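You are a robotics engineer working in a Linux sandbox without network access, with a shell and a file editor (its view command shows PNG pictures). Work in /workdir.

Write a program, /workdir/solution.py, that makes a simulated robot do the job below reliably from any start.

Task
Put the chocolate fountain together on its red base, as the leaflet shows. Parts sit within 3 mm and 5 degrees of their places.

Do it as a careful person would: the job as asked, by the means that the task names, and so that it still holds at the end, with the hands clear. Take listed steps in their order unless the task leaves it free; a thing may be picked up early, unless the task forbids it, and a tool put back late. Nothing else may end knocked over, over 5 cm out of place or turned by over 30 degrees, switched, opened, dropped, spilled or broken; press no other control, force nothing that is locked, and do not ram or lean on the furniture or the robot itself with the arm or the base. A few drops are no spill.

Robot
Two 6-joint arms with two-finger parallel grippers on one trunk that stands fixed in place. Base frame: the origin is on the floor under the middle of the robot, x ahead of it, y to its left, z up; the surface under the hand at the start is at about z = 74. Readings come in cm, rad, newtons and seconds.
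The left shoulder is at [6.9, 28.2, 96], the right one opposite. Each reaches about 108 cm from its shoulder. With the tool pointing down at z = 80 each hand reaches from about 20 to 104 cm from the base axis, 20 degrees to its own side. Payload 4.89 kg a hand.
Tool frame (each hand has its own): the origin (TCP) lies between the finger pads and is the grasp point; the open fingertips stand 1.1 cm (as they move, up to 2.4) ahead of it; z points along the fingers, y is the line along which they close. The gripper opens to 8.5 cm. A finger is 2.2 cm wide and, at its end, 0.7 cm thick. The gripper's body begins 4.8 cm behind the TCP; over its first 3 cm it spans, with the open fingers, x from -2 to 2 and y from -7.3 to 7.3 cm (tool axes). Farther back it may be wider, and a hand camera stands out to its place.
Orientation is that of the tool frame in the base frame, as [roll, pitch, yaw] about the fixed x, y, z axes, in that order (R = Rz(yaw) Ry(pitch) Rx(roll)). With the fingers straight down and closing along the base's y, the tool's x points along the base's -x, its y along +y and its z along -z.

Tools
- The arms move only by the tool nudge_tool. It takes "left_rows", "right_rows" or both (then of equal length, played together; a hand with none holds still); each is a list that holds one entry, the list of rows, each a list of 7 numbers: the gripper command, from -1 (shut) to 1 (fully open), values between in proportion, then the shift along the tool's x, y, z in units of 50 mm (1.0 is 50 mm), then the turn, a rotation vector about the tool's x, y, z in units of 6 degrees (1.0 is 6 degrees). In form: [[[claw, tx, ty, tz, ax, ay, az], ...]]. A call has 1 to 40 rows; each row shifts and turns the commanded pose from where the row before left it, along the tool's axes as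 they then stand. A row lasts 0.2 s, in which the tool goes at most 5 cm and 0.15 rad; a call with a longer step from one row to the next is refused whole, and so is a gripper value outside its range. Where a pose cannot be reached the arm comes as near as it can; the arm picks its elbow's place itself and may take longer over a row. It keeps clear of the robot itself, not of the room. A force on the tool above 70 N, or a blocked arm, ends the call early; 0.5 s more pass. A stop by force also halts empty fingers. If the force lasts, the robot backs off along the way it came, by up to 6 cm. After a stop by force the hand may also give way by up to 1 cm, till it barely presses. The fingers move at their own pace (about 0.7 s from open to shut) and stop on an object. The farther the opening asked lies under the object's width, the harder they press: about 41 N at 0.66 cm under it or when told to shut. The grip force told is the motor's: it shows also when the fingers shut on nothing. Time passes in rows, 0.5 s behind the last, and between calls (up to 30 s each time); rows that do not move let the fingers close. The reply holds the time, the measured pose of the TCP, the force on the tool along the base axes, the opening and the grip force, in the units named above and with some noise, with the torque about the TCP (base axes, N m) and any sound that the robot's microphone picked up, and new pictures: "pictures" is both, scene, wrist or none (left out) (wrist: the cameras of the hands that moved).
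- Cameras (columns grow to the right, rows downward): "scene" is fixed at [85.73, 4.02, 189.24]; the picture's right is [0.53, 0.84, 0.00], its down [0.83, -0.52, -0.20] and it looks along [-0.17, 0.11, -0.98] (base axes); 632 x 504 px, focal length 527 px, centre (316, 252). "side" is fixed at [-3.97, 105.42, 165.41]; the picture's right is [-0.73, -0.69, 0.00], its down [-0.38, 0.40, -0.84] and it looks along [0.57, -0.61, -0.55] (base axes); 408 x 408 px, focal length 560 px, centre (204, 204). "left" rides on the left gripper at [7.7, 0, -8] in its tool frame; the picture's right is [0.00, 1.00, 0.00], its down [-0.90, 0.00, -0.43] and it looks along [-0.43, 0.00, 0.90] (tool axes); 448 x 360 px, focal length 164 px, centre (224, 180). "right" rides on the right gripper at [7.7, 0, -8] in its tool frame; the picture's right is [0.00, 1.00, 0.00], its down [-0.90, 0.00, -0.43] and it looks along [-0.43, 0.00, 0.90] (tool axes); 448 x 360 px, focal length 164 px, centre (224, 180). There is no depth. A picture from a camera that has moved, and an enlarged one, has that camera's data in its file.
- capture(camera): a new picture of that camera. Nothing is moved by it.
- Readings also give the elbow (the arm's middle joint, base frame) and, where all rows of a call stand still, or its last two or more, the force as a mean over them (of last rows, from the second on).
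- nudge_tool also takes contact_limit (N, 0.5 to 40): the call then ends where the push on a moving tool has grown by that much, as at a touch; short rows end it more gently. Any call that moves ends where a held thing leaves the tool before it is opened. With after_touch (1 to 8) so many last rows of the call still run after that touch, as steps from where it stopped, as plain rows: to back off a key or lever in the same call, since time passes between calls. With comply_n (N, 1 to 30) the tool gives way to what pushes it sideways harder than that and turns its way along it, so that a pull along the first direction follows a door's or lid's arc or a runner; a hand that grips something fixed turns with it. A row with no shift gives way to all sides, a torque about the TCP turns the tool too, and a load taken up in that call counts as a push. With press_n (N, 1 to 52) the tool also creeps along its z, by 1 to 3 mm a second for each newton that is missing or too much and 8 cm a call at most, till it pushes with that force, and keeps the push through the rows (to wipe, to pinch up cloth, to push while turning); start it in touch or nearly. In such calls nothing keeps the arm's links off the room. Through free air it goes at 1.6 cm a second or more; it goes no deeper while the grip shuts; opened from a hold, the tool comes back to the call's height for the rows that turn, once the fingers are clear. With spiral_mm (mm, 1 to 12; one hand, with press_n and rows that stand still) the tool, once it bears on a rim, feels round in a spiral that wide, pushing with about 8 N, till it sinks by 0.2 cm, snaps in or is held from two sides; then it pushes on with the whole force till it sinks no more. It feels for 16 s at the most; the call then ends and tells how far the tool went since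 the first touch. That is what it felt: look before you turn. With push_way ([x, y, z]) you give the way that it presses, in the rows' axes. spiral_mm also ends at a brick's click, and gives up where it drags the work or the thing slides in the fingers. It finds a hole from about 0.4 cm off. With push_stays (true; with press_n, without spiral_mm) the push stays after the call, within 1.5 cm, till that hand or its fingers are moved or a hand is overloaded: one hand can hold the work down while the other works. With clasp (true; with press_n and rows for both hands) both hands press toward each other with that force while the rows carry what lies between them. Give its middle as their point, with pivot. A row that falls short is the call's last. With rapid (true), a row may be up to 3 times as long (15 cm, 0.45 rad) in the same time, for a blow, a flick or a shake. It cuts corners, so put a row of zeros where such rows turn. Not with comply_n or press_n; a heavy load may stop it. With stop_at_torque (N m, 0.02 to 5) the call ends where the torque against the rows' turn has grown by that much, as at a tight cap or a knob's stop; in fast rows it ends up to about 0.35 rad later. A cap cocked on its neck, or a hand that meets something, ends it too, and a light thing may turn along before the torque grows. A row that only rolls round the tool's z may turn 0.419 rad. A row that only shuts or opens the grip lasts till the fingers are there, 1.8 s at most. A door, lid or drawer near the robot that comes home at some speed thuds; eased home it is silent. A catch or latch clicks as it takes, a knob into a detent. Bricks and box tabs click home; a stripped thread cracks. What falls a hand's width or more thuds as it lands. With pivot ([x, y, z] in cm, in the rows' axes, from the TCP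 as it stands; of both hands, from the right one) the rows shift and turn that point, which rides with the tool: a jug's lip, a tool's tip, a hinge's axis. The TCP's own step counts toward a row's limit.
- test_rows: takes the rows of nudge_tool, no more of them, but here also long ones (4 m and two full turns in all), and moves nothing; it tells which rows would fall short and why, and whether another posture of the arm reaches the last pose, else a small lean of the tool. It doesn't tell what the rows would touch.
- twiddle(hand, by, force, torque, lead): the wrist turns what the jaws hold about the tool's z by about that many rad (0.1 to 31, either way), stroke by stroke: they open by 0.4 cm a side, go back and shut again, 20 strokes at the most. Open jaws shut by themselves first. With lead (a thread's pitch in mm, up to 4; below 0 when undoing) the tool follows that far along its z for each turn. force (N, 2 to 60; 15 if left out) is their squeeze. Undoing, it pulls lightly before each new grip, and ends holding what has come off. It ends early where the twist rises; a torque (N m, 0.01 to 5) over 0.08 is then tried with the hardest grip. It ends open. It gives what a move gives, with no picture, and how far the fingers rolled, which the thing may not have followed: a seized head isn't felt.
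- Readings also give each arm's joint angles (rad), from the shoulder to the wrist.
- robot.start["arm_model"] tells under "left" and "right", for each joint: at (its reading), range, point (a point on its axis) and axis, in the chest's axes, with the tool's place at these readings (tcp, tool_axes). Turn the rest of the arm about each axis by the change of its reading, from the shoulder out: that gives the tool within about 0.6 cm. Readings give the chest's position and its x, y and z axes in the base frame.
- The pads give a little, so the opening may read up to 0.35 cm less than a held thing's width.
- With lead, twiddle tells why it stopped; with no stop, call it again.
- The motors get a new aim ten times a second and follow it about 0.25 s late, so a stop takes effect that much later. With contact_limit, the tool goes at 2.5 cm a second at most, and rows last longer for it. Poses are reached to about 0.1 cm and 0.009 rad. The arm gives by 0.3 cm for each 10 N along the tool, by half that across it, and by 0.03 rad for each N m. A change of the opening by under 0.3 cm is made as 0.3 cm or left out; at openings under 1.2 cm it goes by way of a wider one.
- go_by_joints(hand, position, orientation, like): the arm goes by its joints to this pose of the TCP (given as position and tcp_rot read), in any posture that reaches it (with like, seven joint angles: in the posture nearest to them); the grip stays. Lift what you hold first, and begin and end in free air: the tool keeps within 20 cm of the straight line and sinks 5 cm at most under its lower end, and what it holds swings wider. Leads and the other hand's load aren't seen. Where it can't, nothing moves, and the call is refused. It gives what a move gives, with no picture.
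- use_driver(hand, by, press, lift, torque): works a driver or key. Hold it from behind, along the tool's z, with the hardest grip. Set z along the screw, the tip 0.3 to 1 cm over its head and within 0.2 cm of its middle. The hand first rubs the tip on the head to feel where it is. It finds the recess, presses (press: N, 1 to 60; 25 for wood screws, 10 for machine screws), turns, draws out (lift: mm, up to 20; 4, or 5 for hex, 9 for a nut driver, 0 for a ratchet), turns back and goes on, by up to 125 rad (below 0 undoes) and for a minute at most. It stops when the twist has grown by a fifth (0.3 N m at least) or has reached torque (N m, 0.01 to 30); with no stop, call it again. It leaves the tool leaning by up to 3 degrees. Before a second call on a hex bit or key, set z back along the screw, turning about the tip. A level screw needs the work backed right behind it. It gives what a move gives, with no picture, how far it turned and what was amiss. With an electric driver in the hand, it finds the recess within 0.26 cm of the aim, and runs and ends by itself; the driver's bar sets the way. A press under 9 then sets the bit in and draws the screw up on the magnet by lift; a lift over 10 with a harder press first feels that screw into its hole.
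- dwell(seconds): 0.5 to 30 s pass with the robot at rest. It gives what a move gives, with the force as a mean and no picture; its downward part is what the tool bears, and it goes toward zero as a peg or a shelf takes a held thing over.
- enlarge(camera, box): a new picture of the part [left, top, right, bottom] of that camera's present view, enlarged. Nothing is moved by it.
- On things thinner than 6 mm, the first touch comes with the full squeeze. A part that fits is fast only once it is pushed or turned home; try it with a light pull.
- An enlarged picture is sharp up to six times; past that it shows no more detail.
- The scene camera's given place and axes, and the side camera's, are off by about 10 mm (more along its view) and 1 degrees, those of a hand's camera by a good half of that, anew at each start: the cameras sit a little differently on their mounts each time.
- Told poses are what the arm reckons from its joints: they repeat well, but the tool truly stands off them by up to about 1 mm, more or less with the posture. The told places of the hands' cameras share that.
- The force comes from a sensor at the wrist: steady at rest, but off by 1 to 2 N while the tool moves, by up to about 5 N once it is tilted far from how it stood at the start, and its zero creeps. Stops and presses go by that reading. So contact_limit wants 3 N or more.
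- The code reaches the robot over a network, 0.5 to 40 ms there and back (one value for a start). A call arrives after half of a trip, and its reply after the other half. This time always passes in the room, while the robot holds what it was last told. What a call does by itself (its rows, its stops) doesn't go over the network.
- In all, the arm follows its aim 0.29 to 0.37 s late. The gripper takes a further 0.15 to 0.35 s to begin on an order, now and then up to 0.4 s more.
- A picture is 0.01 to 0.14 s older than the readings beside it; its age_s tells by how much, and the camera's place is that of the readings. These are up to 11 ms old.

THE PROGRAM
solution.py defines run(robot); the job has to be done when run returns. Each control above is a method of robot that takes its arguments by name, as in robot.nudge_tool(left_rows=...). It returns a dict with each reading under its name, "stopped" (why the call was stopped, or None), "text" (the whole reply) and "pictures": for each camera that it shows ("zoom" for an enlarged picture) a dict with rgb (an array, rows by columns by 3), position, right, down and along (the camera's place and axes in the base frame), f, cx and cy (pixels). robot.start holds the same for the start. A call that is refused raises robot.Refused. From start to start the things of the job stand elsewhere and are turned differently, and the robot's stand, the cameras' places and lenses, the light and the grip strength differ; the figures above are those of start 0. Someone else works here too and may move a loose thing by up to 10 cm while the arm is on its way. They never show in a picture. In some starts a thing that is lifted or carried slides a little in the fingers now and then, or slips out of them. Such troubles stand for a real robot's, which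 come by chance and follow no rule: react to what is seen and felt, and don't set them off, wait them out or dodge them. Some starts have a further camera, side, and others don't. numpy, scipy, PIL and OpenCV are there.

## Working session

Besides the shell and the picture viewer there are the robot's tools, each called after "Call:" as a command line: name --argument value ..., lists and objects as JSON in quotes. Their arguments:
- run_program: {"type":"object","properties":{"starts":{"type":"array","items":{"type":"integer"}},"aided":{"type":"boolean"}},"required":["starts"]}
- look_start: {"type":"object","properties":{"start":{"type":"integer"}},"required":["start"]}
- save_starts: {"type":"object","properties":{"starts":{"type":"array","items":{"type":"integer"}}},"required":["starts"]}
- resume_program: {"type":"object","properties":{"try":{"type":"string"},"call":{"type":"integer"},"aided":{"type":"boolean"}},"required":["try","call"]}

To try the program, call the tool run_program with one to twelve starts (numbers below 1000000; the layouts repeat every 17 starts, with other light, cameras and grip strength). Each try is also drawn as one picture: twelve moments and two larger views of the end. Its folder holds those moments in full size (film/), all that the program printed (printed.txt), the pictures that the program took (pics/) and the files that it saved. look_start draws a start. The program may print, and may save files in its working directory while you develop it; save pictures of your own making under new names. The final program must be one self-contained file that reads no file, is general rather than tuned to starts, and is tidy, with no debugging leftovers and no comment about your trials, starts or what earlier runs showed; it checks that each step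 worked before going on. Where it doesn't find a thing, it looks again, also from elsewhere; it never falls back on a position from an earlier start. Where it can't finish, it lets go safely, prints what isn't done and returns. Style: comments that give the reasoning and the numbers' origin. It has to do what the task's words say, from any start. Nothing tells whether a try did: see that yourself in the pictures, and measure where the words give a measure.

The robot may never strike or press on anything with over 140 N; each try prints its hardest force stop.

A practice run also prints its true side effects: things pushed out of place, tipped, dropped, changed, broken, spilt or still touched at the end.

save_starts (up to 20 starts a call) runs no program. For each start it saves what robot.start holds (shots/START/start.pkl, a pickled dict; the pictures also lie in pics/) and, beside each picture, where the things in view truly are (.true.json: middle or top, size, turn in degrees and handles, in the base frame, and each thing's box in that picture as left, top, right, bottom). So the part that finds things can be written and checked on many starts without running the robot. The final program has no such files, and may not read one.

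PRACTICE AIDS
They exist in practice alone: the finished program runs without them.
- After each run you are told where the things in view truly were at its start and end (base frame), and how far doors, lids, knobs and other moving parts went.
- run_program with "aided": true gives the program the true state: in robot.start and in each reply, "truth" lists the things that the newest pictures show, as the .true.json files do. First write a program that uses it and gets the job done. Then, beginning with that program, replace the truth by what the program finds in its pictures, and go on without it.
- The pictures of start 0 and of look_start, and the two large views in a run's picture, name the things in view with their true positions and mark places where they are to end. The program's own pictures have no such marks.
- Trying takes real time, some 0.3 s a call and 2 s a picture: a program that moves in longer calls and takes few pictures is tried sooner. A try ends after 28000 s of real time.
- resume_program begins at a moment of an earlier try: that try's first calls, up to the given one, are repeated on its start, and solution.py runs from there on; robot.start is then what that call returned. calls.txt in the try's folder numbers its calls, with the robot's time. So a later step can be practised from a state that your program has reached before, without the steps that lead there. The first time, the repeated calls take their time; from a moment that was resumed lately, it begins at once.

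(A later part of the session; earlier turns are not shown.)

```bash
cd /workdir && cat src/30_arm.py src/40_hand.py src/50_bench.py
```

```text
# ---------------------------------------------------------------------------------------------
# The arms' geometry
# ---------------------------------------------------------------------------------------------

OPEN = 8.5
# Link lengths, read off robot.start["arm_model"].
UPPER_ARM, FOREARM, SIDESTEP, WRIST, HAND = 42.5, 39.2, 13.4, 10.0, 24.2
CAMERA_AT = np.array([7.7, 0.0, -8.0])


def fingertip(opening):
    """How far the tips stand ahead of the TCP: 1.1 open, 2.4 shut, on a 5.7 cm link's arc."""
    return np.sqrt(5.715 ** 2 - (opening / 2 - 0.59) ** 2) - 3.29


def hand_balls(opening):
    """Balls that fill the gripper and its camera: (x, y, z, radius, room to keep), tool frame."""
    tip, half = fingertip(opening), opening / 2
    balls = []
    for side in (-1, 1):
        for x in (-0.75, 0.0, 0.75):        # pads: 2.2 wide, 0.7 thick
            balls += [(x, side * (half + 0.35), tip - back, 0.38, 0.05)
                      for back in (0.35, 1.0, 1.7, 2.4, 3.1)]
        for x in (-0.5, 0.5):               # the fingers' backs and their links to the body
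            balls += [(x, side * (half + 0.8), tip - 1.9, 0.6, 0.1),
                      (x, side * (half + 1.0), tip - 3.1, 0.7, 0.1)]
        for x in (-0.9, 0.9):
            for share in (0.0, 0.33, 0.67, 1.0):
                z = (1 - share) * (tip - 4.6) - share * 7.6
                balls += [(x, side * ((1 - share) * (half + 0.8) + share * 1.6), z, 1.0, 0.3),
                          (x, side * ((1 - share) * (half + 2.1) + share * (half / 2 + 3.9)),
                           z - 0.9 * share, 1.0, 0.3)]
    balls += [(x, y, -5.9, 1.1, 0.3) for x in (-1.0, 1.0) for y in (-1.4, 0.0, 1.4)]    # palm
    balls += [(0, 0, -8.2, 3.0, 0.5), (0, 0, -10.6, 3.9, 0.5), (0, 0, -13.2, 3.9, 0.6),
              (0, 0, -16.5, 4.0, 0.8), (0, 0, -20.0, 4.1, 1.0)]
    balls += [(-4.2, y, z, 1.6, 0.4) for y in (-1.0, 1.0) for z in (-8.2, -10.4)]   # box at its back
    balls += [(4.7, 0, -11.0, 1.1, 0.4), (6.2, 0, -10.3, 1.1, 0.4), (8.3, 0, -9.1, 2.1, 0.4)]  # camera
    return np.array(balls)


class Balls:
    """Part of the robot, as something that hides things or is in the way."""

    def __init__(self, centres, radii):
        self.centres, self.radii = centres, radii

    def distance(self, points):
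        return (np.linalg.norm(points[..., None, :] - self.centres, axis=-1) - self.radii).min(-1)

    def hides(self, points, eye):
        to_ball = self.centres - eye
        far = np.linalg.norm(to_ball, axis=1)
        along = unit(points - eye) @ to_ball.T
        # A little more than their size closes the gaps between the balls.
        hit = (far ** 2 - along ** 2 < (self.radii + 0.15) ** 2) & (far > self.radii + 2.0)
        return (hit & (along > 0) & (along < np.linalg.norm(points - eye, axis=1)[:, None])).any(1)


class Arm:
    """Kinematics in the posture that the arms start in: elbow up, wrist not flipped.

    Joints: turn, shoulder, elbow, and the wrist's pitch, side swing and roll.
    """

    def __init__(self, name, start):
        model = start["arm_model"][name]
        self.name, self.side = name, 1 if name == "left" else -1
        self.shoulder = np.array(start["chest position"]) + model["point"][0]
        self.limits = np.delete(model["range"], 2, 0) + [0.12, -0.12]
        self.limits[2, 0] = 0.3                     # not stretched out straight
        self.limits[4] = 0.33, np.pi - 0.33         # nor near the wrist's singular places

    def joints(self, tool):
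        """The joint angles for poses of the tool, and how far they stay from their limits."""
        reach = tool.p - HAND * tool.z - self.shoulder
        far = np.maximum(np.hypot(reach[..., 0], reach[..., 1]), SIDESTEP)
        azimuth = np.arctan2(reach[..., 1], reach[..., 0]) + self.side * np.arcsin(SIDESTEP / far)
        ahead, left = heading(azimuth), heading(azimuth + np.pi / 2)
        pitch = np.arctan2(-dot(tool.z, ahead), -tool.z[..., 2])
        link = ahead * np.cos(pitch)[..., None] - UP * np.sin(pitch)[..., None]
        out, up = dot(reach - WRIST * link, ahead), (reach - WRIST * link)[..., 2]
        elbow = np.arccos(np.clip((out ** 2 + up ** 2 - UPPER_ARM ** 2 - FOREARM ** 2)
                                  / (2 * UPPER_ARM * FOREARM), -1, 1))
        lift = np.arctan2(out, up) - np.arctan2(FOREARM * np.sin(elbow),
                                                UPPER_ARM + FOREARM * np.cos(elbow))
        x = tool.R[..., 0]
        q = np.stack([-self.side * azimuth, lift, elbow, lift + elbow - pitch,
                      np.arccos(np.clip(-self.side * dot(tool.z, left), -1, 1)),
                      np.arctan2(self.side * dot(x, np.cross(tool.z, link)), -dot(x, link))], -1)
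        slack = np.minimum(q - self.limits[:, 0], self.limits[:, 1] - q).min(-1)
        return q, np.where(far > SIDESTEP + 10, slack, -1.0)

    def frames(self, q):
        """For rows of joint angles: the tool's poses, and the centres of balls that fill the links."""
        q = np.atleast_2d(q).T[..., None]
        ahead, left = heading(-self.side * q[0, :, 0]), heading(np.pi / 2 - self.side * q[0, :, 0])
        inward = -self.side * left

        def lean(by):
            return ahead * np.sin(by) + UP * np.cos(by)

        elbow = self.shoulder + UPPER_ARM * lean(q[1])
        forearm_end = elbow + FOREARM * lean(q[1] + q[2])
        link = lean(q[1] + q[2] - q[3] + np.pi / 2)
        wrist = forearm_end + SIDESTEP * inward
        centre = wrist + WRIST * link
        z = lean(q[1] + q[2] - q[3] + np.pi) * np.sin(q[4]) + inward * np.cos(q[4])
        x = self.side * np.cross(z, link) * np.sin(q[5]) - link * np.cos(q[5])
        balls = [elbow + share * (forearm_end - elbow) for share in np.arange(0, 1.01, 0.125)]
        balls += [forearm_end + by * inward for by in (-2.0, 4.5, 9.0, SIDESTEP)]
        balls += [wrist - 2 * link, wrist + 5 * link, centre, centre - 2 * z]
        return Pose(centre + HAND * z, np.stack([x, np.cross(z, x), z], -1)), np.stack(balls, 1)

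    def balls(self, q, hand):
        """Centres (for each row of q), radii and room to keep, of the links and the hand's balls."""
        tool, links = self.frames(q)
        centres = np.concatenate([tool.p[:, None] + hand[:, :3] @ tool.R.transpose(0, 2, 1), links], 1)
        count = links.shape[1]
        return centres, np.r_[hand[:, 3], [4.6] * count], np.r_[hand[:, 4], [1.2] * count]


BACK_OFF = 9.0          # a grip is looked at from this far


def backed_off(tool, by=BACK_OFF):
    """Halfway between up and backward: the fingers part from the thing, and the camera sees it."""
    return tool.shifted(by * unit(UP - tool.z))


class Mishap(Exception):
    """A step did not work out; the part is looked for and tried again."""


class Hand(Arm):
    """One arm of the robot.  pose: where the tool is.  aim: where it was last told to be."""

    def __init__(self, robot, name):
        super().__init__(name, robot.start)
        self.robot = robot
        self.read(robot.start)
        self.aim, self.asked, self.gape = self.pose, OPEN, OPEN
        self.camera = Camera(robot, name, self)
        self.load, self.held = None, None       # the thing in the fingers, and its pose in the tool
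        self.thinnest = 0.0                     # an opening under this is not the load's
        # Beside the table's front corner the arm hides nothing from the fixed camera.
        self.rest = Pose([30, 62 * self.side, 112], turn(0.7 * self.side * UP) @ np.diag([-1, 1, -1]))

    def read(self, reply):
        def reading(key):
            return np.array(reply[f"{self.name}_{key}"])

        self.pose = Pose(reading("position"), Rotation.from_euler("xyz", reading("tcp_rot")).as_matrix())
        self.q = np.delete(reading("joint angles"), 2)
        self.opening, self.force = float(reading("opening")), reading("wrist_force")

    def follow(self, poses, **options):
        """Pass through the poses, one row each.  Returns why the robot stopped early, or None."""
        for first in range(0, len(poses), 40):
            rows = []
            for pose in poses[first:first + 40]:
                step, self.aim = self.aim.inverse() @ pose, pose
                rows.append([2 * self.asked / OPEN - 1, *(step.p / 5).tolist(),
                             *(turn_vector(step.R) / np.radians(6)).tolist()])
            reply = self.robot.nudge_tool(**{f"{self.name}_rows": [rows]}, pictures="none", **options)
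            self.read(reply)
            far, askew = self.pose.gap(self.aim)
            stopped = reply["stopped"] or ("it fell short" if far > 1.5 or askew > 0.1 else None)
            if stopped:
                self.aim = self.pose
            if self.load:
                self.check_load(stopped or "")
            if stopped:
                return stopped
        return None

    def take(self, thing):
        self.load, self.held = thing, self.pose.inverse() @ thing.pose
        # Each guide is at least 0.6 thinner than the part's thinnest wall.
        self.thinnest = min(self.opening, 2 * min(thing.walls)[0]) - 0.6

    def check_load(self, stopped):
        """Carry the load's pose along.  If it is lost, the fingers may now be on its guide instead."""
        load = self.load
        load.pose = self.pose @ self.held
        if "left the tool" in stopped or self.opening < self.thinnest:
            load.pose, load.fell = None, True
            self.let_go()
            raise Mishap(f"the {load.name} slipped out of the fingers")

    def straight(self, goal, step=2.0, **options):
        """Go in a straight line; two still rows let the arm, which follows 0.3 s late, settle."""
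        far, askew = self.aim.gap(goal)
        count = int(max(far / step, askew / 0.07)) + 1
        return self.follow([self.aim.toward(goal, (k + 1) / count) for k in range(count)] + [goal] * 2,
                           **options)

    def by_joints(self, corners):
        """Go from one set of joint angles to the next, easing in and out."""
        q = np.vstack([np.linspace(a, b, 60) for a, b in zip(corners, corners[1:])])
        tools = self.frames(q)[0]
        shifts = np.linalg.norm(np.diff(tools.p, axis=0), axis=1)
        turns = np.linalg.norm(turn_vector(tools.R[1:] @ tools.R[:-1].transpose(0, 2, 1)), axis=1)
        pace = 0.75 if self.load else 0.9       # of the 5 cm and 0.15 rad that a row may take
        rows = np.r_[0, np.cumsum(np.maximum(shifts / 5, turns / 0.15) / pace + 1e-9)]
        count = int(rows[-1]) + 3
        speeds = np.minimum(np.minimum(np.arange(count) + 1, count - np.arange(count)), 3)
        marks = rows[-1] * np.cumsum(speeds) / speeds.sum()
        tools = self.frames(np.transpose([np.interp(marks, rows, joint) for joint in q.T]))[0]
        # The model and the readings differ by a hair; the first row takes that up.
        stopped = self.follow([tools[k] for k in range(count)] + [tools[-1]] * 2)
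        if stopped:
            raise Mishap(f"the {self.name} arm stopped on its way: {stopped}")

    def set_opening(self, opening):
        self.asked = opening
        self.follow([self.aim])

    def let_go(self):
        """Open as wide as on the way in, and back off, slowly at first."""
        self.load = None
        self.set_opening(self.gape)
        self.straight(backed_off(self.aim, 2.0), 0.7)
        self.straight(backed_off(self.aim, BACK_OFF - 2.0))
# ---------------------------------------------------------------------------------------------
# Keeping track of the things
# ---------------------------------------------------------------------------------------------

# Support of a thing that counts as seen.  Chrome mirrors the wood, which can make half of an outline
# vanish, so less will do where it is expected.  Bare wood or a wrong thing gives 0.1 to 0.4.
SURE, FAINT, GONE = 0.55, 0.43, 0.3
BY_SIZE = ("basin", "base", "large tier", "medium tier", "small tier", "column", "crown", "auger")


class Bench:
    """The table with its things, and the looking that keeps their poses true."""

    def __init__(self, robot):
        self.things = make_things()
        self.hands = [Hand(robot, "left"), Hand(robot, "right")]
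        self.scene = Camera(robot, "scene")
        self.board = None

    def floor(self, points, rim=0.0):
        """Height of the board or table under points; rim widens the board."""
        on_board = (np.abs(self.board.into(points)[..., :2]) < BOARD_HALF + rim).all(-1)
        return np.where(on_board, BOARD, TABLE)

    def table(self, step, rim=0.0):
        """A grid of points on the table and board, this far from the table's edge."""
        x, y = (np.arange(low + rim, high - rim, step) for low, high in zip(TABLE_FROM, TABLE_TO))
        points = self.board.out(np.stack(np.meshgrid(x, y, 0.0), -1)[:, :, 0])
        return np.dstack([points[..., :2], self.floor(points)])

    def others(self, *but):
        return [(thing.shape, thing.pose) for thing in self.things.values()
                if thing.pose and thing not in but]

    def covers(self):
        """The arms, as things that hide."""
        balls = [hand.balls(hand.q, hand_balls(hand.opening)) for hand in self.hands]
        return [(Balls(centres[0], radii), Pose([0, 0, 0])) for centres, radii, _ in balls]

    def measure(self, camera, thing, expected, spread):
        """Enlarge the place where a thing is expected.  Returns its pose and the support of that."""
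        covers, others = self.covers(), self.others(thing)
        shown = camera.view(covers=covers).edges(thing.shape, expected, others, 1.5)[0]
        picture = camera.picture(covers, shown, 0.5 + 2 * spread[0]) if len(shown) > 10 else None
        if picture is None:
            return expected, 0.0
        return pin_down(picture, thing.shape, expected, spread, others)

    def grounded(self, thing, pose, eye):
        """A picture tells a thing's direction best; take lean and distance from the top it rests on."""
        def slid(pose):
            hull = pose.out(shape.hull(24))
            return pose.shifted((self.floor(hull, -0.8) - hull[:, 2]).max() * sight / sight[2])

        shape = thing.shape
        sight = pose.out(shape.middle) - eye
        pose = slid(slid(pose))
        hull, lean = pose.out(shape.hull(24)), angle(pose.z, UP)
        foot = hull[hull[:, 2] < hull[:, 2].min() + 1.2]
        rest = min(thing.rests, key=lambda rest: abs(rest - lean))
        # Only across the board's edge can it lean any other way.
        if np.ptp([self.floor(foot, rim) for rim in (-0.5, 0.5)]) == 0 or abs(rest - lean) < 0.025:
            pose = posed(shape, pose.out(shape.middle), np.sin(rest) * unit(pose.z * [1, 1, 0])
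                         + np.cos(rest) * UP, pose)
        return slid(pose)

    def settled(self, thing, pose, camera):
        """The pose as seen, or grounded if the thing is low and touches no other."""
        balls = thing.shape.balls()
        centres, radii = pose.out(balls[:, :3]), balls[:, 3]
        gaps = [(shape.distance(place.into(centres)) - radii).min() for shape, place in self.others(thing)]
        # The fixed camera tells a distance only to some 2 cm: too little to see one thing on another.
        if (centres[:, 2] - radii).min() < BOARD + 4 and (min(gaps, default=1) > 0.7 or not camera.hand):
            return self.grounded(thing, pose, camera.view().pose.p)
        if angle(pose.z, UP) < 0.025:
            return posed(thing.shape, pose.out(thing.shape.middle), UP, pose)
        return pose

    def colours(self, picture):
        """Masks of what is neither wood nor board, and of pale paper, by the colours in this light."""
        warm, red = warmth(picture)
        points = self.table(2.0, 3.0)
        points = points[picture.shows(picture.project(points))]
        board, wood = points[points[:, 2] == BOARD], points[points[:, 2] == TABLE]
        blue = np.percentile(picture.sample(warm, board), 30) if len(board) > 30 else -0.45
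        brown, bright = (np.median(picture.sample(image, wood)) if len(wood) > 30 else usual
                         for image, usual in ((warm, 0.55), (red, 220)))
        share = (warm - blue) / (brown - blue)
        foreign = (share > 0.25) & ((share < 0.75) | (red < 0.65 * bright))
        return foreign, (share > 0.3) & (share < 0.85) & (red > 0.55 * bright)

    def unexplained(self, picture):
        """A mask of the picture without the things whose places are known."""
        free = np.ones(picture.size[::-1], np.uint8)
        for shape, pose in self.others():
            hull = pose.out(shape.hull())
            hull = hull[picture.pose.into(hull)[:, 2] > 3]
            if len(hull) > 2:
                outline = cv2.convexHull(np.int32(picture.project(hull) + 0.5))
                cv2.fillConvexPoly(free, outline, 0)
                cv2.polylines(free, [outline], True, 0, 3)
        return free

    def patches(self, picture):
        """For each foreign patch in a wide picture: a close-up, and the table's spots behind it."""
        # Thin lines of mixed colour, as along the board's edge, are no things.
        foreign = cv2.morphologyEx(self.colours(picture)[0] * self.unexplained(picture),
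                                   cv2.MORPH_OPEN, np.ones((3, 3), np.uint8))
        grid = self.table(0.5, 2.0)
        marked = picture.shows(picture.project(grid)) & (picture.sample(foreign, grid) > 0)
        for arm, _ in picture.covers:
            marked[marked] = ~arm.hides(grid[marked], picture.pose.p)
        marked = cv2.morphologyEx(np.uint8(marked), cv2.MORPH_OPEN, np.ones((2, 2), np.uint8))
        # Fill in the bores, and the sides that mirror the wood.
        marked = cv2.dilate(marked, np.ones((3, 3), np.uint8))
        marked = cv2.morphologyEx(marked, cv2.MORPH_CLOSE, cv2.getStructuringElement(2, (7, 7)))
        count, labels = cv2.connectedComponents(marked)
        patches = [grid[labels == label] for label in range(1, count)]
        patches = sorted((spots for spots in patches if len(spots) > 30), key=len)[-14:]
        patches = [(picture.camera.picture(picture.covers, spots, 5.0), spots) for spots in patches]
        return [(close_up, spots) for close_up, spots in patches if close_up]

    def search(self, picture, things, leasts=(SURE, FAINT)):
        """Look for the lost ones of these things, the largest first, on the table in a wide picture."""
        patches = [] if all(thing.pose for thing in things) else self.patches(picture)
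        for least, thing in product(leasts, things):
            if thing.pose:
                continue
            free = self.unexplained(picture)
            patches = [(close_up, spots[picture.sample(free, spots) > 0]) for close_up, spots in patches]
            if thing.name == "auger" and not thing.fell:
                # The thin auger is told best by the white disc that it stands on.
                both = self.identify(patches, Thing("auger on its stand", Auger(on_stand=True)), least)
                if both:
                    self.things["stand"].pose, thing.pose = both, both.shifted(0.6 * UP)
            thing.pose = thing.pose or self.identify(patches, thing, least)
        return patches

    def identify(self, patches, thing, least):
        """The pose of the thing at rest in one of these patches, or None."""
        guesses = []
        for (close_up, spots), lean in product(patches, thing.rests):
            if len(spots) > 15 and (thing.fell or lean < OVERTURNED):
                sights = spots - close_up.pose.p
                middles = spots + thing.shape.level(lean) * sights / sights[:, 2:]
                guesses += [(score - 0.1 * (lean > 0 and not thing.fell), pose, close_up.camera)
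                            for score, pose in sweep(close_up, thing.shape, lean, middles)]
        return self.confirm(thing, guesses, least)

    def confirm(self, thing, guesses, least):
        """The best of these (score, pose, camera), each checked in a picture of its own; or None."""
        best, most = None, least
        for _, guess, camera in sorted(guesses, key=lambda guess: -guess[0])[:6]:
            pose, support = self.measure(camera, thing, guess, (0.5, 1.2, 0.1))
            if support > most:
                best, most = self.settled(thing, pose, camera), support
            if support > SURE + 0.07 and not thing.fell:    # upside down it looks much the same
                break
        return best
```

```bash
cd /workdir && cat src/60_plan.py src/65_survey.py
```

```text
# ---------------------------------------------------------------------------------------------
# Planning grips and ways
# ---------------------------------------------------------------------------------------------

DOWN = np.diag([1.0, -1.0, -1.0])       # a tool pointing down, its camera toward x
SPINS = Pose(np.zeros((24, 3)), turn(np.radians(np.arange(0, 360, 15))[:, None] * UP))
LIFT = 5.0              # straight up after a grip: the auger's peg is 2 cm long
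CRUISE = 95.0           # the tallest loose part ends at 92.6
CARRY = 82.0            # the flat ones end at 80

# tool: the tool's pose in the thing's frame.  width: of the wall that it holds.
Grip = namedtuple("Grip", "tool width cost")


def grips(thing, flipped=False):
    """Ways to hold a thing by its walls, from along its axis to across it; flipped, from below."""
    # A long part is best seen, and hangs best, in line with the tool.  For a ring a lean of
    # 45 degrees puts the camera on its axis, to look through it at what it goes on.
    top = thing.shape.height
    best = 0.0 if top > 8 else np.radians(45)
    frame = Pose(top * UP, DOWN) if flipped else Pose([0, 0, 0])
    for rank, (radius, low, high) in enumerate(thing.walls):
        if flipped:
            low, high = top - high, top - low
        for lean in np.radians(np.arange(-110, 111, 10)):       # above zero the camera is on top
            axes = turn([0, -lean, 0]) @ DOWN
            # The tips reach past the axis, by less on a wall so thin that they would meet the table.
            past = min(1.1, 0.55 * radius) if abs(lean) > 0.5 else 1.1
            # The pad's lowest corner (it is 2.2 wide) stays 0.25 above the wall's foot.
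            height = max((low + high) / 2, low + 0.25 + past * abs(np.cos(lean)) + 1.1 * abs(np.sin(lean)))
            place = height * UP - (fingertip(2 * radius) - past) * axes[:, 2]
            yield Grip(frame @ Pose(place, axes), 2 * radius, 0.3 * rank + 0.8 * abs(lean - best))


def brim_grips(thing):
    """Ways to pinch an overturned tier's wall, which slants by 0.5 rad, just inside its rim."""
    wall = Pose([thing.shape.radius - 0.36, 0, 0.45], turn([0, -0.5, 0]))
    for side, slant in product((-1, 1), np.radians(np.arange(-70, 71, 10))):
        axes = turn([slant, 0, 0]) @ turn(side * np.pi / 2 * UP)
        yield Grip(wall @ Pose((0.7 - fingertip(0.5)) * axes[:, 2], axes), 0.6, abs(slant))


def gape(grip):
    """The opening for coming and going: 1 cm to spare on each side."""
    return min(grip.width + 2.0, OPEN)


class Planner(Bench):
    def gaps(self, hand, q, balls, obstacles, floor=True):
        """For each row of joint angles: the least gap, beyond the room to keep, to the obstacles."""
        centres, radii, keep = hand.balls(q, balls)
        gaps = np.full(centres.shape[:2], 50.0)
        if floor:
            beside = (np.abs(self.board.into(centres)[..., :2]) - BOARD_HALF - 0.5).max(-1)
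            gaps = np.minimum(centres[..., 2] - TABLE, np.maximum(centres[..., 2] - BOARD, beside))
        for shape, pose in obstacles:
            gaps = np.minimum(gaps, shape.distance(pose.into(centres)))
        return (gaps - radii - keep).min(1)

    def strangers(self, hand, *but):
        """The things, and the other arm's hand and forearm at rest, as obstacles for this hand."""
        other = self.hands[hand is self.hands[0]]
        centres = np.vstack([other.rest.out(np.outer([-2, -12, -22, -32], UP)),
                             other.frames(other.joints(other.rest)[0])[1][0, :9:2]])
        obstacles = self.others(*but) + [(Balls(centres, 11.0), Pose([0, 0, 0]))]
        if any(thing.fell and not thing.pose for thing in self.things.values()):
            # Till a fallen part is found, it may stick out of the basin anywhere.
            obstacles.append((Balls(np.outer([12, 20], UP), 12.0), self.things["base"].pose))
        return obstacles

    def stance(self, hand, thing, grip, pose, rise, like=None):
        """The best (cost, tool pose) for this grip on the thing at pose, or None.

        The open hand has to come and go, and the shut one to go straight up by rise.
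        """
        across = unit(np.cross(pose.z, UP + [1e-3, 0, 0]))      # so that one spin closes level
        tools = Pose(pose.p, np.c_[np.cross(across, pose.z), across, pose.z]) @ SPINS @ grip.tool
        ways = ([backed_off(tools, by) for by in (0, 1.5, 4, BACK_OFF)]
                + [tools.shifted(by * UP) for by in np.linspace(0, rise, 4)])
        q, slack = map(np.array, zip(*map(hand.joints, ways)))
        slack, tilt = slack.min(0), np.abs(tools.R[:, 2, 1])
        fit_for = np.flatnonzero((slack > 0) & (tilt < 0.8))
        # The part and the stack that it goes on are measured closely; the rest less so.
        near = [thing] + [other for other in self.things.values() if other.seated and other.pose
                          and np.linalg.norm((other.pose.p - pose.p)[:2]) < 2]
        stack, itself = [(other.shape, other.pose) for other in near[1:]], [(thing.shape, pose)]
        wide, shut = hand_balls(gape(grip)), hand_balls(grip.width + 0.3)
        if hand.load is thing:
            itself = []
        checks = [(0, shut, stack + itself), (0, wide, stack + itself), (1, wide, stack + itself),
                  (2, wide, stack + itself), (5, shut, stack), (6, shut, stack), (7, shut, stack)]
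        for way, balls, obstacles in checks:
            if len(fit_for):
                fit_for = fit_for[self.gaps(hand, q[way, fit_for], balls, obstacles) > 0]
        if not len(fit_for):
            return None
        gaps = self.gaps(hand, q[[0, 2, 3, 5, 7]][:, fit_for].reshape(-1, 6), wide,
                         self.strangers(hand, *near), False).reshape(5, -1).min(0)
        behind_pads = self.gaps(hand, q[0, fit_for], wide[wide[:, 4] > 0.2], stack + itself)
        costs = 0.0 if like is None else np.linalg.norm(tools.R[fit_for] - like.R, axis=(1, 2))
        costs += (2.0 * np.exp(-gaps / 0.8) + np.exp(-behind_pads / 0.4)
                 + 0.6 * np.exp(-slack[fit_for] / 0.15) + tilt[fit_for]
                 + 0.08 * np.abs(q[0, fit_for] - hand.q)[:, 3:].sum(1)
                 + 0.02 * np.maximum(-hand.side * pose.p[1], 0) + 99 * (gaps < 0.1))
        return (costs.min(), tools[fit_for[costs.argmin()]]) if costs.min() < 99 else None

    def holds(self, thing, pose, rise, choices):
        """The cost of each of the choices (hand, grip) that can hold the thing at pose."""
        costs = {}
        for hand, grip in choices:
            # Held far from its middle, a lying part swings down between the pads.
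            lever = abs(grip.tool.p[2] - thing.shape.middle[2]) * np.sin(angle(pose.z, UP))
            stance = lever < 5.0 and self.stance(hand, thing, grip, pose, rise)
            if stance:
                costs[hand, grip] = stance[0] + 0.25 * lever
        return costs

    def seat_of(self, thing):
        seat = SEATS[thing.name]
        return Pose(self.things[seat.guide].pose.p + seat.height * UP)

    def clearing(self, thing):
        """How far a thing has to go straight up before it may go sideways."""
        way = self.seat_of(thing).p - thing.pose.p
        on_stack = np.linalg.norm(way[:2]) < 2.5
        return max(LIFT, on_stack * (way[2] + SEATS[thing.name].free + 2.0))

    def resting_places(self, thing):
        """Poses in which the thing could be put down, at a few open spots within easy reach."""
        leans = thing.righting if thing.overturned else [lean for lean in thing.rests if lean < OVERTURNED]
        spots = self.table(3.0, 12.0).reshape(-1, 3)
        spots = spots[(self.floor(spots, 10.0) == self.floor(spots, -10.0)) & (spots[:, 0] > 42)]
        room = np.min([shape.distance(pose.into(spots + 2 * UP)) for shape, pose in self.others(thing)], 0)
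        merit = np.minimum(room, 16) - 0.1 * np.hypot(spots[:, 0] - 60, spots[:, 1] - 0.5 * thing.middle[1])
        for index in best_apart(spots[room > 5], merit[room > 5], 3, 15.0):
            for lean in leans:
                for way in np.radians(np.arange(0, 360, 30 if lean else 360)):
                    yield posed(thing.shape, spots[room > 5][index] + thing.shape.level(lean) * UP,
                                np.sin(lean) * heading(way) + np.cos(lean) * UP)

    def plan(self, thing, taken=None):
        """The hand and the grip to take a thing with, and a stopover unless that grip can seat it.

        taken: the (hand, grip) that it already hangs in; then it is the stopover that is wanted.
        """
        def cheapest(first, second):
            return min(((first[choice] + second[choice] + choice[1].cost, choice)
                        for choice in first if choice in second), key=lambda item: item[0],
                       default=(np.inf, None))

        choices = list(product(self.hands, grips(thing)))
        goal = self.holds(thing, self.seat_of(thing), SEATS[thing.name].free + 2.0, choices)
        if thing.overturned:
            choices += product(self.hands, brim_grips(thing) if "tier" in thing.name else grips(thing, True))
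        start = {taken: 0.0} if taken else self.holds(thing, thing.pose, self.clearing(thing), choices)
        best = (*cheapest(start, goal), None)
        for pose in self.resting_places(thing) if start and best[1] is None else ():
            cost, choice = cheapest(start, self.holds(thing, pose, LIFT, start))
            if cost < best[0]:
                # An overturned part may take two stopovers, so any step toward upright will do.
                cost += (2 * angle(pose.z, UP) if thing.overturned
                         else cheapest(self.holds(thing, pose, LIFT, goal), goal)[0])
                if cost < best[0]:
                    best = cost, choice, pose
        if best[1] is None:
            raise Mishap(f"no hand can take the {thing.name} to its seat")
        return (*best[1], best[2])

    def filling(self, hand):
        """The balls of the hand and of what it holds."""
        balls = hand_balls(hand.opening)
        if hand.load:
            load = hand.load.shape.balls()
            balls = np.vstack([balls, np.c_[hand.held.out(load[:, :3]), load[:, 3:]]])
        return balls

    def route(self, hand, goal):
        """The corners, as joint angles, of a clear way to the goal: up, across and down."""
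        balls, obstacles = self.filling(hand), self.strangers(hand, hand.load)
        first, last = hand.joints(hand.aim)[0], hand.joints(goal)[0]
        ends = self.gaps(hand, np.array([first, last]), balls, obstacles)

        def cost(way):
            """Its length, with narrow places counted many times over."""
            q = np.vstack([np.linspace(a, b, 16) for a, b in zip(way, way[1:])])
            tools, gaps = hand.frames(q)[0], self.gaps(hand, q, balls, obstacles)
            # Near its ends a way may be as narrow as it is there.
            needed = np.minimum.reduce([np.full(len(q), 1.5)] + [
                end - 0.3 + 0.1 * np.linalg.norm(tools.p - pose.p, axis=1)
                for end, pose in zip(ends, (hand.aim, goal))])
            steps = np.linalg.norm(np.diff(tools.p, axis=0), axis=1)
            price = 1 + 20 * np.exp(-np.maximum(gaps, 0) / 1.5)
            if hand.load:       # should it fall, the lower the better
                price += 0.15 * ((tools @ hand.held @ Pose(hand.load.shape.middle)).p[:, 2] - TABLE)
            return steps @ price[1:] + 1e6 * (gaps < needed).any()

        def raised(pose, height):
            """With all of the hand above height: straight up, or aside if room or reach demand it."""
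            rise = max(height - (pose.out(balls[:, :3])[:, 2] - balls[:, 3]).min(), 0)
            asides = np.vstack([np.outer([0, 4, 8, 14, 20], unit(hand.shoulder - pose.p)),
                                5 * heading(np.arange(6) * np.pi / 3)])
            q, slack = hand.joints(Pose(pose.p + rise * UP + asides, np.tile(pose.R, (len(asides), 1, 1))))
            start = hand.joints(pose)[0]
            return min(q[slack > -0.05], key=lambda top: cost([start, top]), default=start)

        heights = [CARRY, CARRY + 6] * bool(hand.load) + [CRUISE, CRUISE + 8, CRUISE + 16, CRUISE + 26]
        ups, downs = ([raised(pose, height) for height in heights] for pose in (hand.aim, goal))
        ways = [[first, up, down, last] for up in ups for down in downs]
        ways += [[first, up, (up + down) / 2 - [0, 0.3, 0, 0, 0, 0], down, last] for up, down in zip(ups, downs)]
        back = (hand.aim.p - goal.p) * [1, 1, 0]
        if np.linalg.norm(back) < 16:
            ways.append([first, last])
        if hand.load:
            # To a high goal a load may stay low, and rise beside the stack.
            for far in (9, 14, 19):
                beside = goal.shifted(min(far, np.linalg.norm(back)) * unit(back))
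                low = beside.shifted(min(hand.frames(ups[0])[0].p[0, 2] - goal.p[2], 0) * UP)
                (high, low), slack = hand.joints(Pose([beside.p, low.p], [goal.R] * 2))
                if slack.min() > 0:
                    ways += [[first, ups[0], high, last], [first, ups[0], low, high, last]]
        best = min(ways, key=cost)
        if cost(best) > 1e6:
            raise Mishap(f"the {hand.name} arm has no clear way")
        return best

    def go(self, hand, goal, before_descent=None):
        """Move a hand through free air, the other one being out of the way."""
        for other in self.hands:
            if other is not hand and goal is not hand.rest:
                self.go(other, other.rest)
        far, askew = hand.aim.gap(goal)
        if far > 0.3 or askew > 0.02:
            way = self.route(hand, goal)
            if before_descent and len(way) > 2:
                hand.by_joints(way[:-1])
                before_descent()
                way = way[-2:]
            hand.by_joints(way)
# ---------------------------------------------------------------------------------------------
# Looking round
# ---------------------------------------------------------------------------------------------

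# How far a thing may be from where it is expected: sideways, in height (cm) and in lean (rad).
CLOSE, NEAR, FAR = (0.25, 0.25, 0.03), (0.6, 0.6, 0.08), (1.5, 1.0, 0.08)

# told: the camera's pose as the robot tells it.  seen: the thing's pose in the camera's frame.
Sighting = namedtuple("Sighting", "camera told thing seen")


def adjust(sightings, base):
    """Set the cameras' mounts and the things' poses so that the sightings agree.

    Returns each sighting's misfit, in units of what is usual.
    """
    cameras = list({sighting.camera: None for sighting in sightings})
    things = list({sighting.thing: None for sighting in sightings})

    def unpack(x):
        poses = Pose(x[0::2], turn(x[1::2]))
        return ({camera: poses[i] for i, camera in enumerate(cameras)},
                {thing: poses[-1 - i].shifted(thing.middle) for i, thing in enumerate(things)})

    def misfits(x):
        mounts, middles = unpack(x.reshape(-1, 3))
        rows = []
        for camera, told, thing, seen in sightings:
            due = (told @ mounts[camera]).inverse() @ middles[thing]
            middle = seen.out(thing.shape.middle)
            off, sight = due.p - middle, unit(middle)
            # The direction to a thing is told better than its distance, and better from near.
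            across, along, lean = (0.06, 0.15, 0.008) if camera.hand else (0.1, 1.5, 0.04)
            rows.append(np.r_[np.cross(sight, off) / across, sight @ off / along, (due.z - seen.z) / lean])
        return np.array(rows)

    def all_misfits(x):
        mounts, middles = unpack(x.reshape(-1, 3))
        # The mounts are off by about 1 cm and 1 degree; the base stands flat on the board.
        usual = np.tile([2.0, 2.0, 2.0, 0.03, 0.03, 0.03], len(cameras)), np.full(6 * len(things), 50.0)
        flat = middles.get(base, Pose(base.middle))
        return np.r_[misfits(x).ravel(), x / np.concatenate(usual), flat.z[:2] / 0.003,
                     (flat.p[2] - BOARD - base.shape.middle[2]) / 0.06]

    x = np.zeros(6 * (len(cameras) + len(things)))
    for loss in ("soft_l1", "cauchy"):
        x = least_squares(all_misfits, x, loss=loss, f_scale=1.5, x_scale="jac", max_nfev=40).x
    worst = np.abs(misfits(x)).max(1)
    mounts, middles = unpack(x.reshape(-1, 3))
    for camera, mount in mounts.items():
        camera.mount = mount
    for thing, middle in middles.items():
        thing.pose = posed(thing.shape, middle.p, middle.z)
    return worst


class Surveyor(Planner):
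    looks = 0       # counts the searches by hand, so that each one is made from other places

    def stack(self):
        return [thing for thing in self.things.values() if thing.seated]

    def loose(self):
        return [self.things[name] for name in BY_SIZE if not self.things[name].seated]

    def shift_stack(self, by):
        for thing in self.stack():
            thing.pose = thing.pose.shifted(by * [1, 1, 0])

    def find_stack(self, cameras):
        """Look for the stack within a shove's length of its place, by its widest part."""
        widest = max(self.stack(), key=lambda thing: thing.shape.radius)
        grid = np.mgrid[-11:11:0.4, -11:11:0.4, 0:1].reshape(3, -1).T + widest.middle
        for camera in cameras:
            picture = camera.picture(self.covers(), grid, widest.shape.radius)
            for _, guess in sweep(picture, widest.shape, 0.0, grid) if picture else []:
                shift = guess.p - widest.pose.p
                self.shift_stack(shift)
                pose, support = self.measure(camera, widest, widest.pose, (0.5, 0.2, 0.01))
                self.shift_stack(pose.p - widest.pose.p if support > SURE else -shift)
                if support > SURE:
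                    return True
        return False

    def park(self):
        for hand in self.hands:
            self.go(hand, hand.rest)

    def map_table(self, picture):
        self.board = find_board(picture)
        if self.board is None:
            raise Mishap("the board is not to be seen")
        leaflet = self.things["leaflet"]
        leaflet.pose = find_leaflet(picture, leaflet.shape, self.colours(picture)[1], self.board)

    def survey(self):
        """With the arms out of the way, check every thing's place and look for the lost ones."""
        self.park()
        picture = self.scene.picture(self.covers())
        if self.find_stack([self.scene]):
            # Only the part that went on last can have been knocked off by itself.
            last = self.stack()[-1]
            if last.name in SEATS and self.measure(self.scene, last, last.pose, CLOSE)[1] < GONE:
                last.pose, last.seated, last.fell = None, False, True
        for thing in self.loose():
            if thing.pose and self.measure(self.scene, thing, thing.pose, CLOSE)[1] < SURE:
                thing.pose = None
            if thing.fell and not thing.pose:       # it may have fallen on to its guide
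                pose, support = self.measure(self.scene, thing, self.seat_of(thing).shifted(UP), (0.6, 2.5, 0.1))
                thing.pose = pose if support > SURE + 0.1 else None
        self.search(picture, [thing for thing in self.loose() if not thing.fell])
        self.search(picture, self.loose(), [SURE + 0.07])

    def look_for(self, thing):
        """Look for a part with the hands' cameras: at the stack, then over each half of the table.

        Having fallen it may lie on or against other things, at any lean.
        """
        thing.pose, thing.fell = None, True
        self.looks += 1
        around = np.mgrid[-11:11:0.5, -11:11:0.5, 0:1].reshape(3, -1).T
        tops = [top.middle - UP + around[np.linalg.norm(around, axis=1) < top.shape.radius + 2]
                for top in self.stack()[1:] or self.stack() if top.shape.radius > 4]
        hands = self.hands[::-1] if self.looks % 2 else self.hands
        places = [(hand, tops[-1].mean(0), tops) for hand in hands]
        places += [(hand, self.board.out([0, 35 * hand.side, 0]), []) for hand in hands]
        for hand, target, tops in places:
            tools = self.viewpoints(hand, target, 3)
            if not tools:
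                continue
            self.go(hand, tools[self.looks % 3])
            picture = hand.camera.picture(self.covers())
            patches = self.search(picture, [thing], [SURE + 0.07])
            patches += [(hand.camera.picture(picture.covers, spots, 6.0), spots) for spots in tops]
            guesses = []
            for close_up, spots in patches if not thing.pose else ():
                if close_up and len(spots) > 15:
                    close_up.rub_out(self.others())
                    guesses += [(*guess, hand.camera) for guess in scatter(close_up, thing.shape, spots)]
            thing.pose = thing.pose or self.confirm(thing, guesses, SURE)
            if thing.pose:
                return
        raise Mishap(f"the {thing.name} is not to be seen")

    def viewpoints(self, hand, target, count=5):
        """Poses of the tool, turned as differently as may be, from which the camera sees the target."""
        leans = np.array([(x, y, 0) for x in (-0.4, 0, 0.4) for y in (-0.4, 0, 0.4)])
        axes = (SPINS.R[:, None] @ turn(leans) @ DOWN).reshape(-1, 3, 3)
        cameras = Pose(np.zeros((len(axes), 3)), axes) @ hand.camera.on_tool
        for far in (30, 35, 40, 45, 50):        # the nearest that leaves some choice
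            places = target - far * cameras.z - cameras.p
            places[:, 2] = np.maximum(places[:, 2], CRUISE + 5)
            q, slack = hand.joints(Pose(places, axes))
            free = ((slack > 0.1) & (np.abs(q[:, 5]) < 1.3)
                    & (self.gaps(hand, q, hand_balls(OPEN), self.strangers(hand)) > 3))
            if free.sum() >= 10:
                break
        else:
            return []
        tools, q = Pose(places[free], axes[free]), q[free]
        chosen = [np.abs(q - hand.q).sum(1).argmin()]
        while len(chosen) < count:
            apart = np.linalg.norm(tools.R[:, None] - tools.R[chosen], axis=(2, 3))
            apart += 1.5 * np.linalg.norm(tools.z[:, None] - tools.z[chosen], axis=2)
            chosen.append(apart.min(1).argmax())
        return [tools[i] for i in sorted(chosen, key=lambda i: q[i, 5] * np.sign(-q[chosen[0], 5]))]

    def calibrate(self):
        """Learn how the cameras truly sit, by looking at the three largest things from all sides."""
        def sight(camera):
            for thing in marks:
                pose, support = self.measure(camera, thing, thing.pose, FAR)
                if support > SURE:
                    view = camera.view()
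                    sightings.append(Sighting(camera, view.told, thing, view.pose.inverse() @ pose))

        self.park()
        picture = self.scene.picture(self.covers())
        self.map_table(picture)
        base, marks, sightings = self.things["base"], [self.things[name] for name in BY_SIZE[:3]], []
        for thing in marks:
            thing.pose = None
        self.search(picture, marks)
        if not all(thing.pose for thing in marks):
            raise Mishap("the base, the basin or the large tier is not to be seen")
        sight(self.scene)
        for hand in self.hands:
            for tool in self.viewpoints(hand, base.middle):
                self.go(hand, tool)
                sight(hand.camera)
        misfits = adjust(sightings, base)
        self.map_table(picture)     # anew, now that the fixed camera's true place is known
        for hand in self.hands:
            views = {sighting.told.p.tobytes() for sighting, misfit in zip(sightings, misfits)
                     if sighting.camera is hand.camera and misfit < 4}
            if len(views) < 4:
                raise Mishap(f"the {hand.name} camera's views do not agree")

    def see(self, hand, thing, spreads):
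        """The pose of a thing in the hand's camera, sought ever farther from where it was."""
        best, most = None, FAINT
        for spread in spreads:
            pose, support = self.measure(hand.camera, thing, thing.pose, spread)
            middle = pose.out(thing.shape.middle)
            if support > (most if np.linalg.norm((middle - thing.middle)[:2]) < 0.6 else SURE):
                best, most = posed(thing.shape, middle, pose.z, thing.pose), support
            if most > SURE:
                break
        if best is None:
            raise Mishap(f"the {hand.name} hand does not see the {thing.name}")
        return best

    def check_neighbours(self, hand, goal, but):
        """Anything that a shove of 10 cm could have put in the hand's way must still be in its place."""
        covers = self.covers()
        for thing in self.loose():
            if not thing.pose or thing is but or self.gaps(
                    hand, hand.joints(goal)[0], self.filling(hand), [(thing.shape, thing.pose)], False) > 10:
                continue
            shares = {camera: camera.view(covers=covers).share(thing.shape, thing.pose, self.others(thing))
                      for camera in (hand.camera, self.scene)}
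            cameras = [camera for camera, share in shares.items() if share > 0.6]
            if cameras and all(self.measure(camera, thing, thing.pose, NEAR)[1] < GONE for camera in cameras):
                raise Mishap(f"the {thing.name} has been moved")
```

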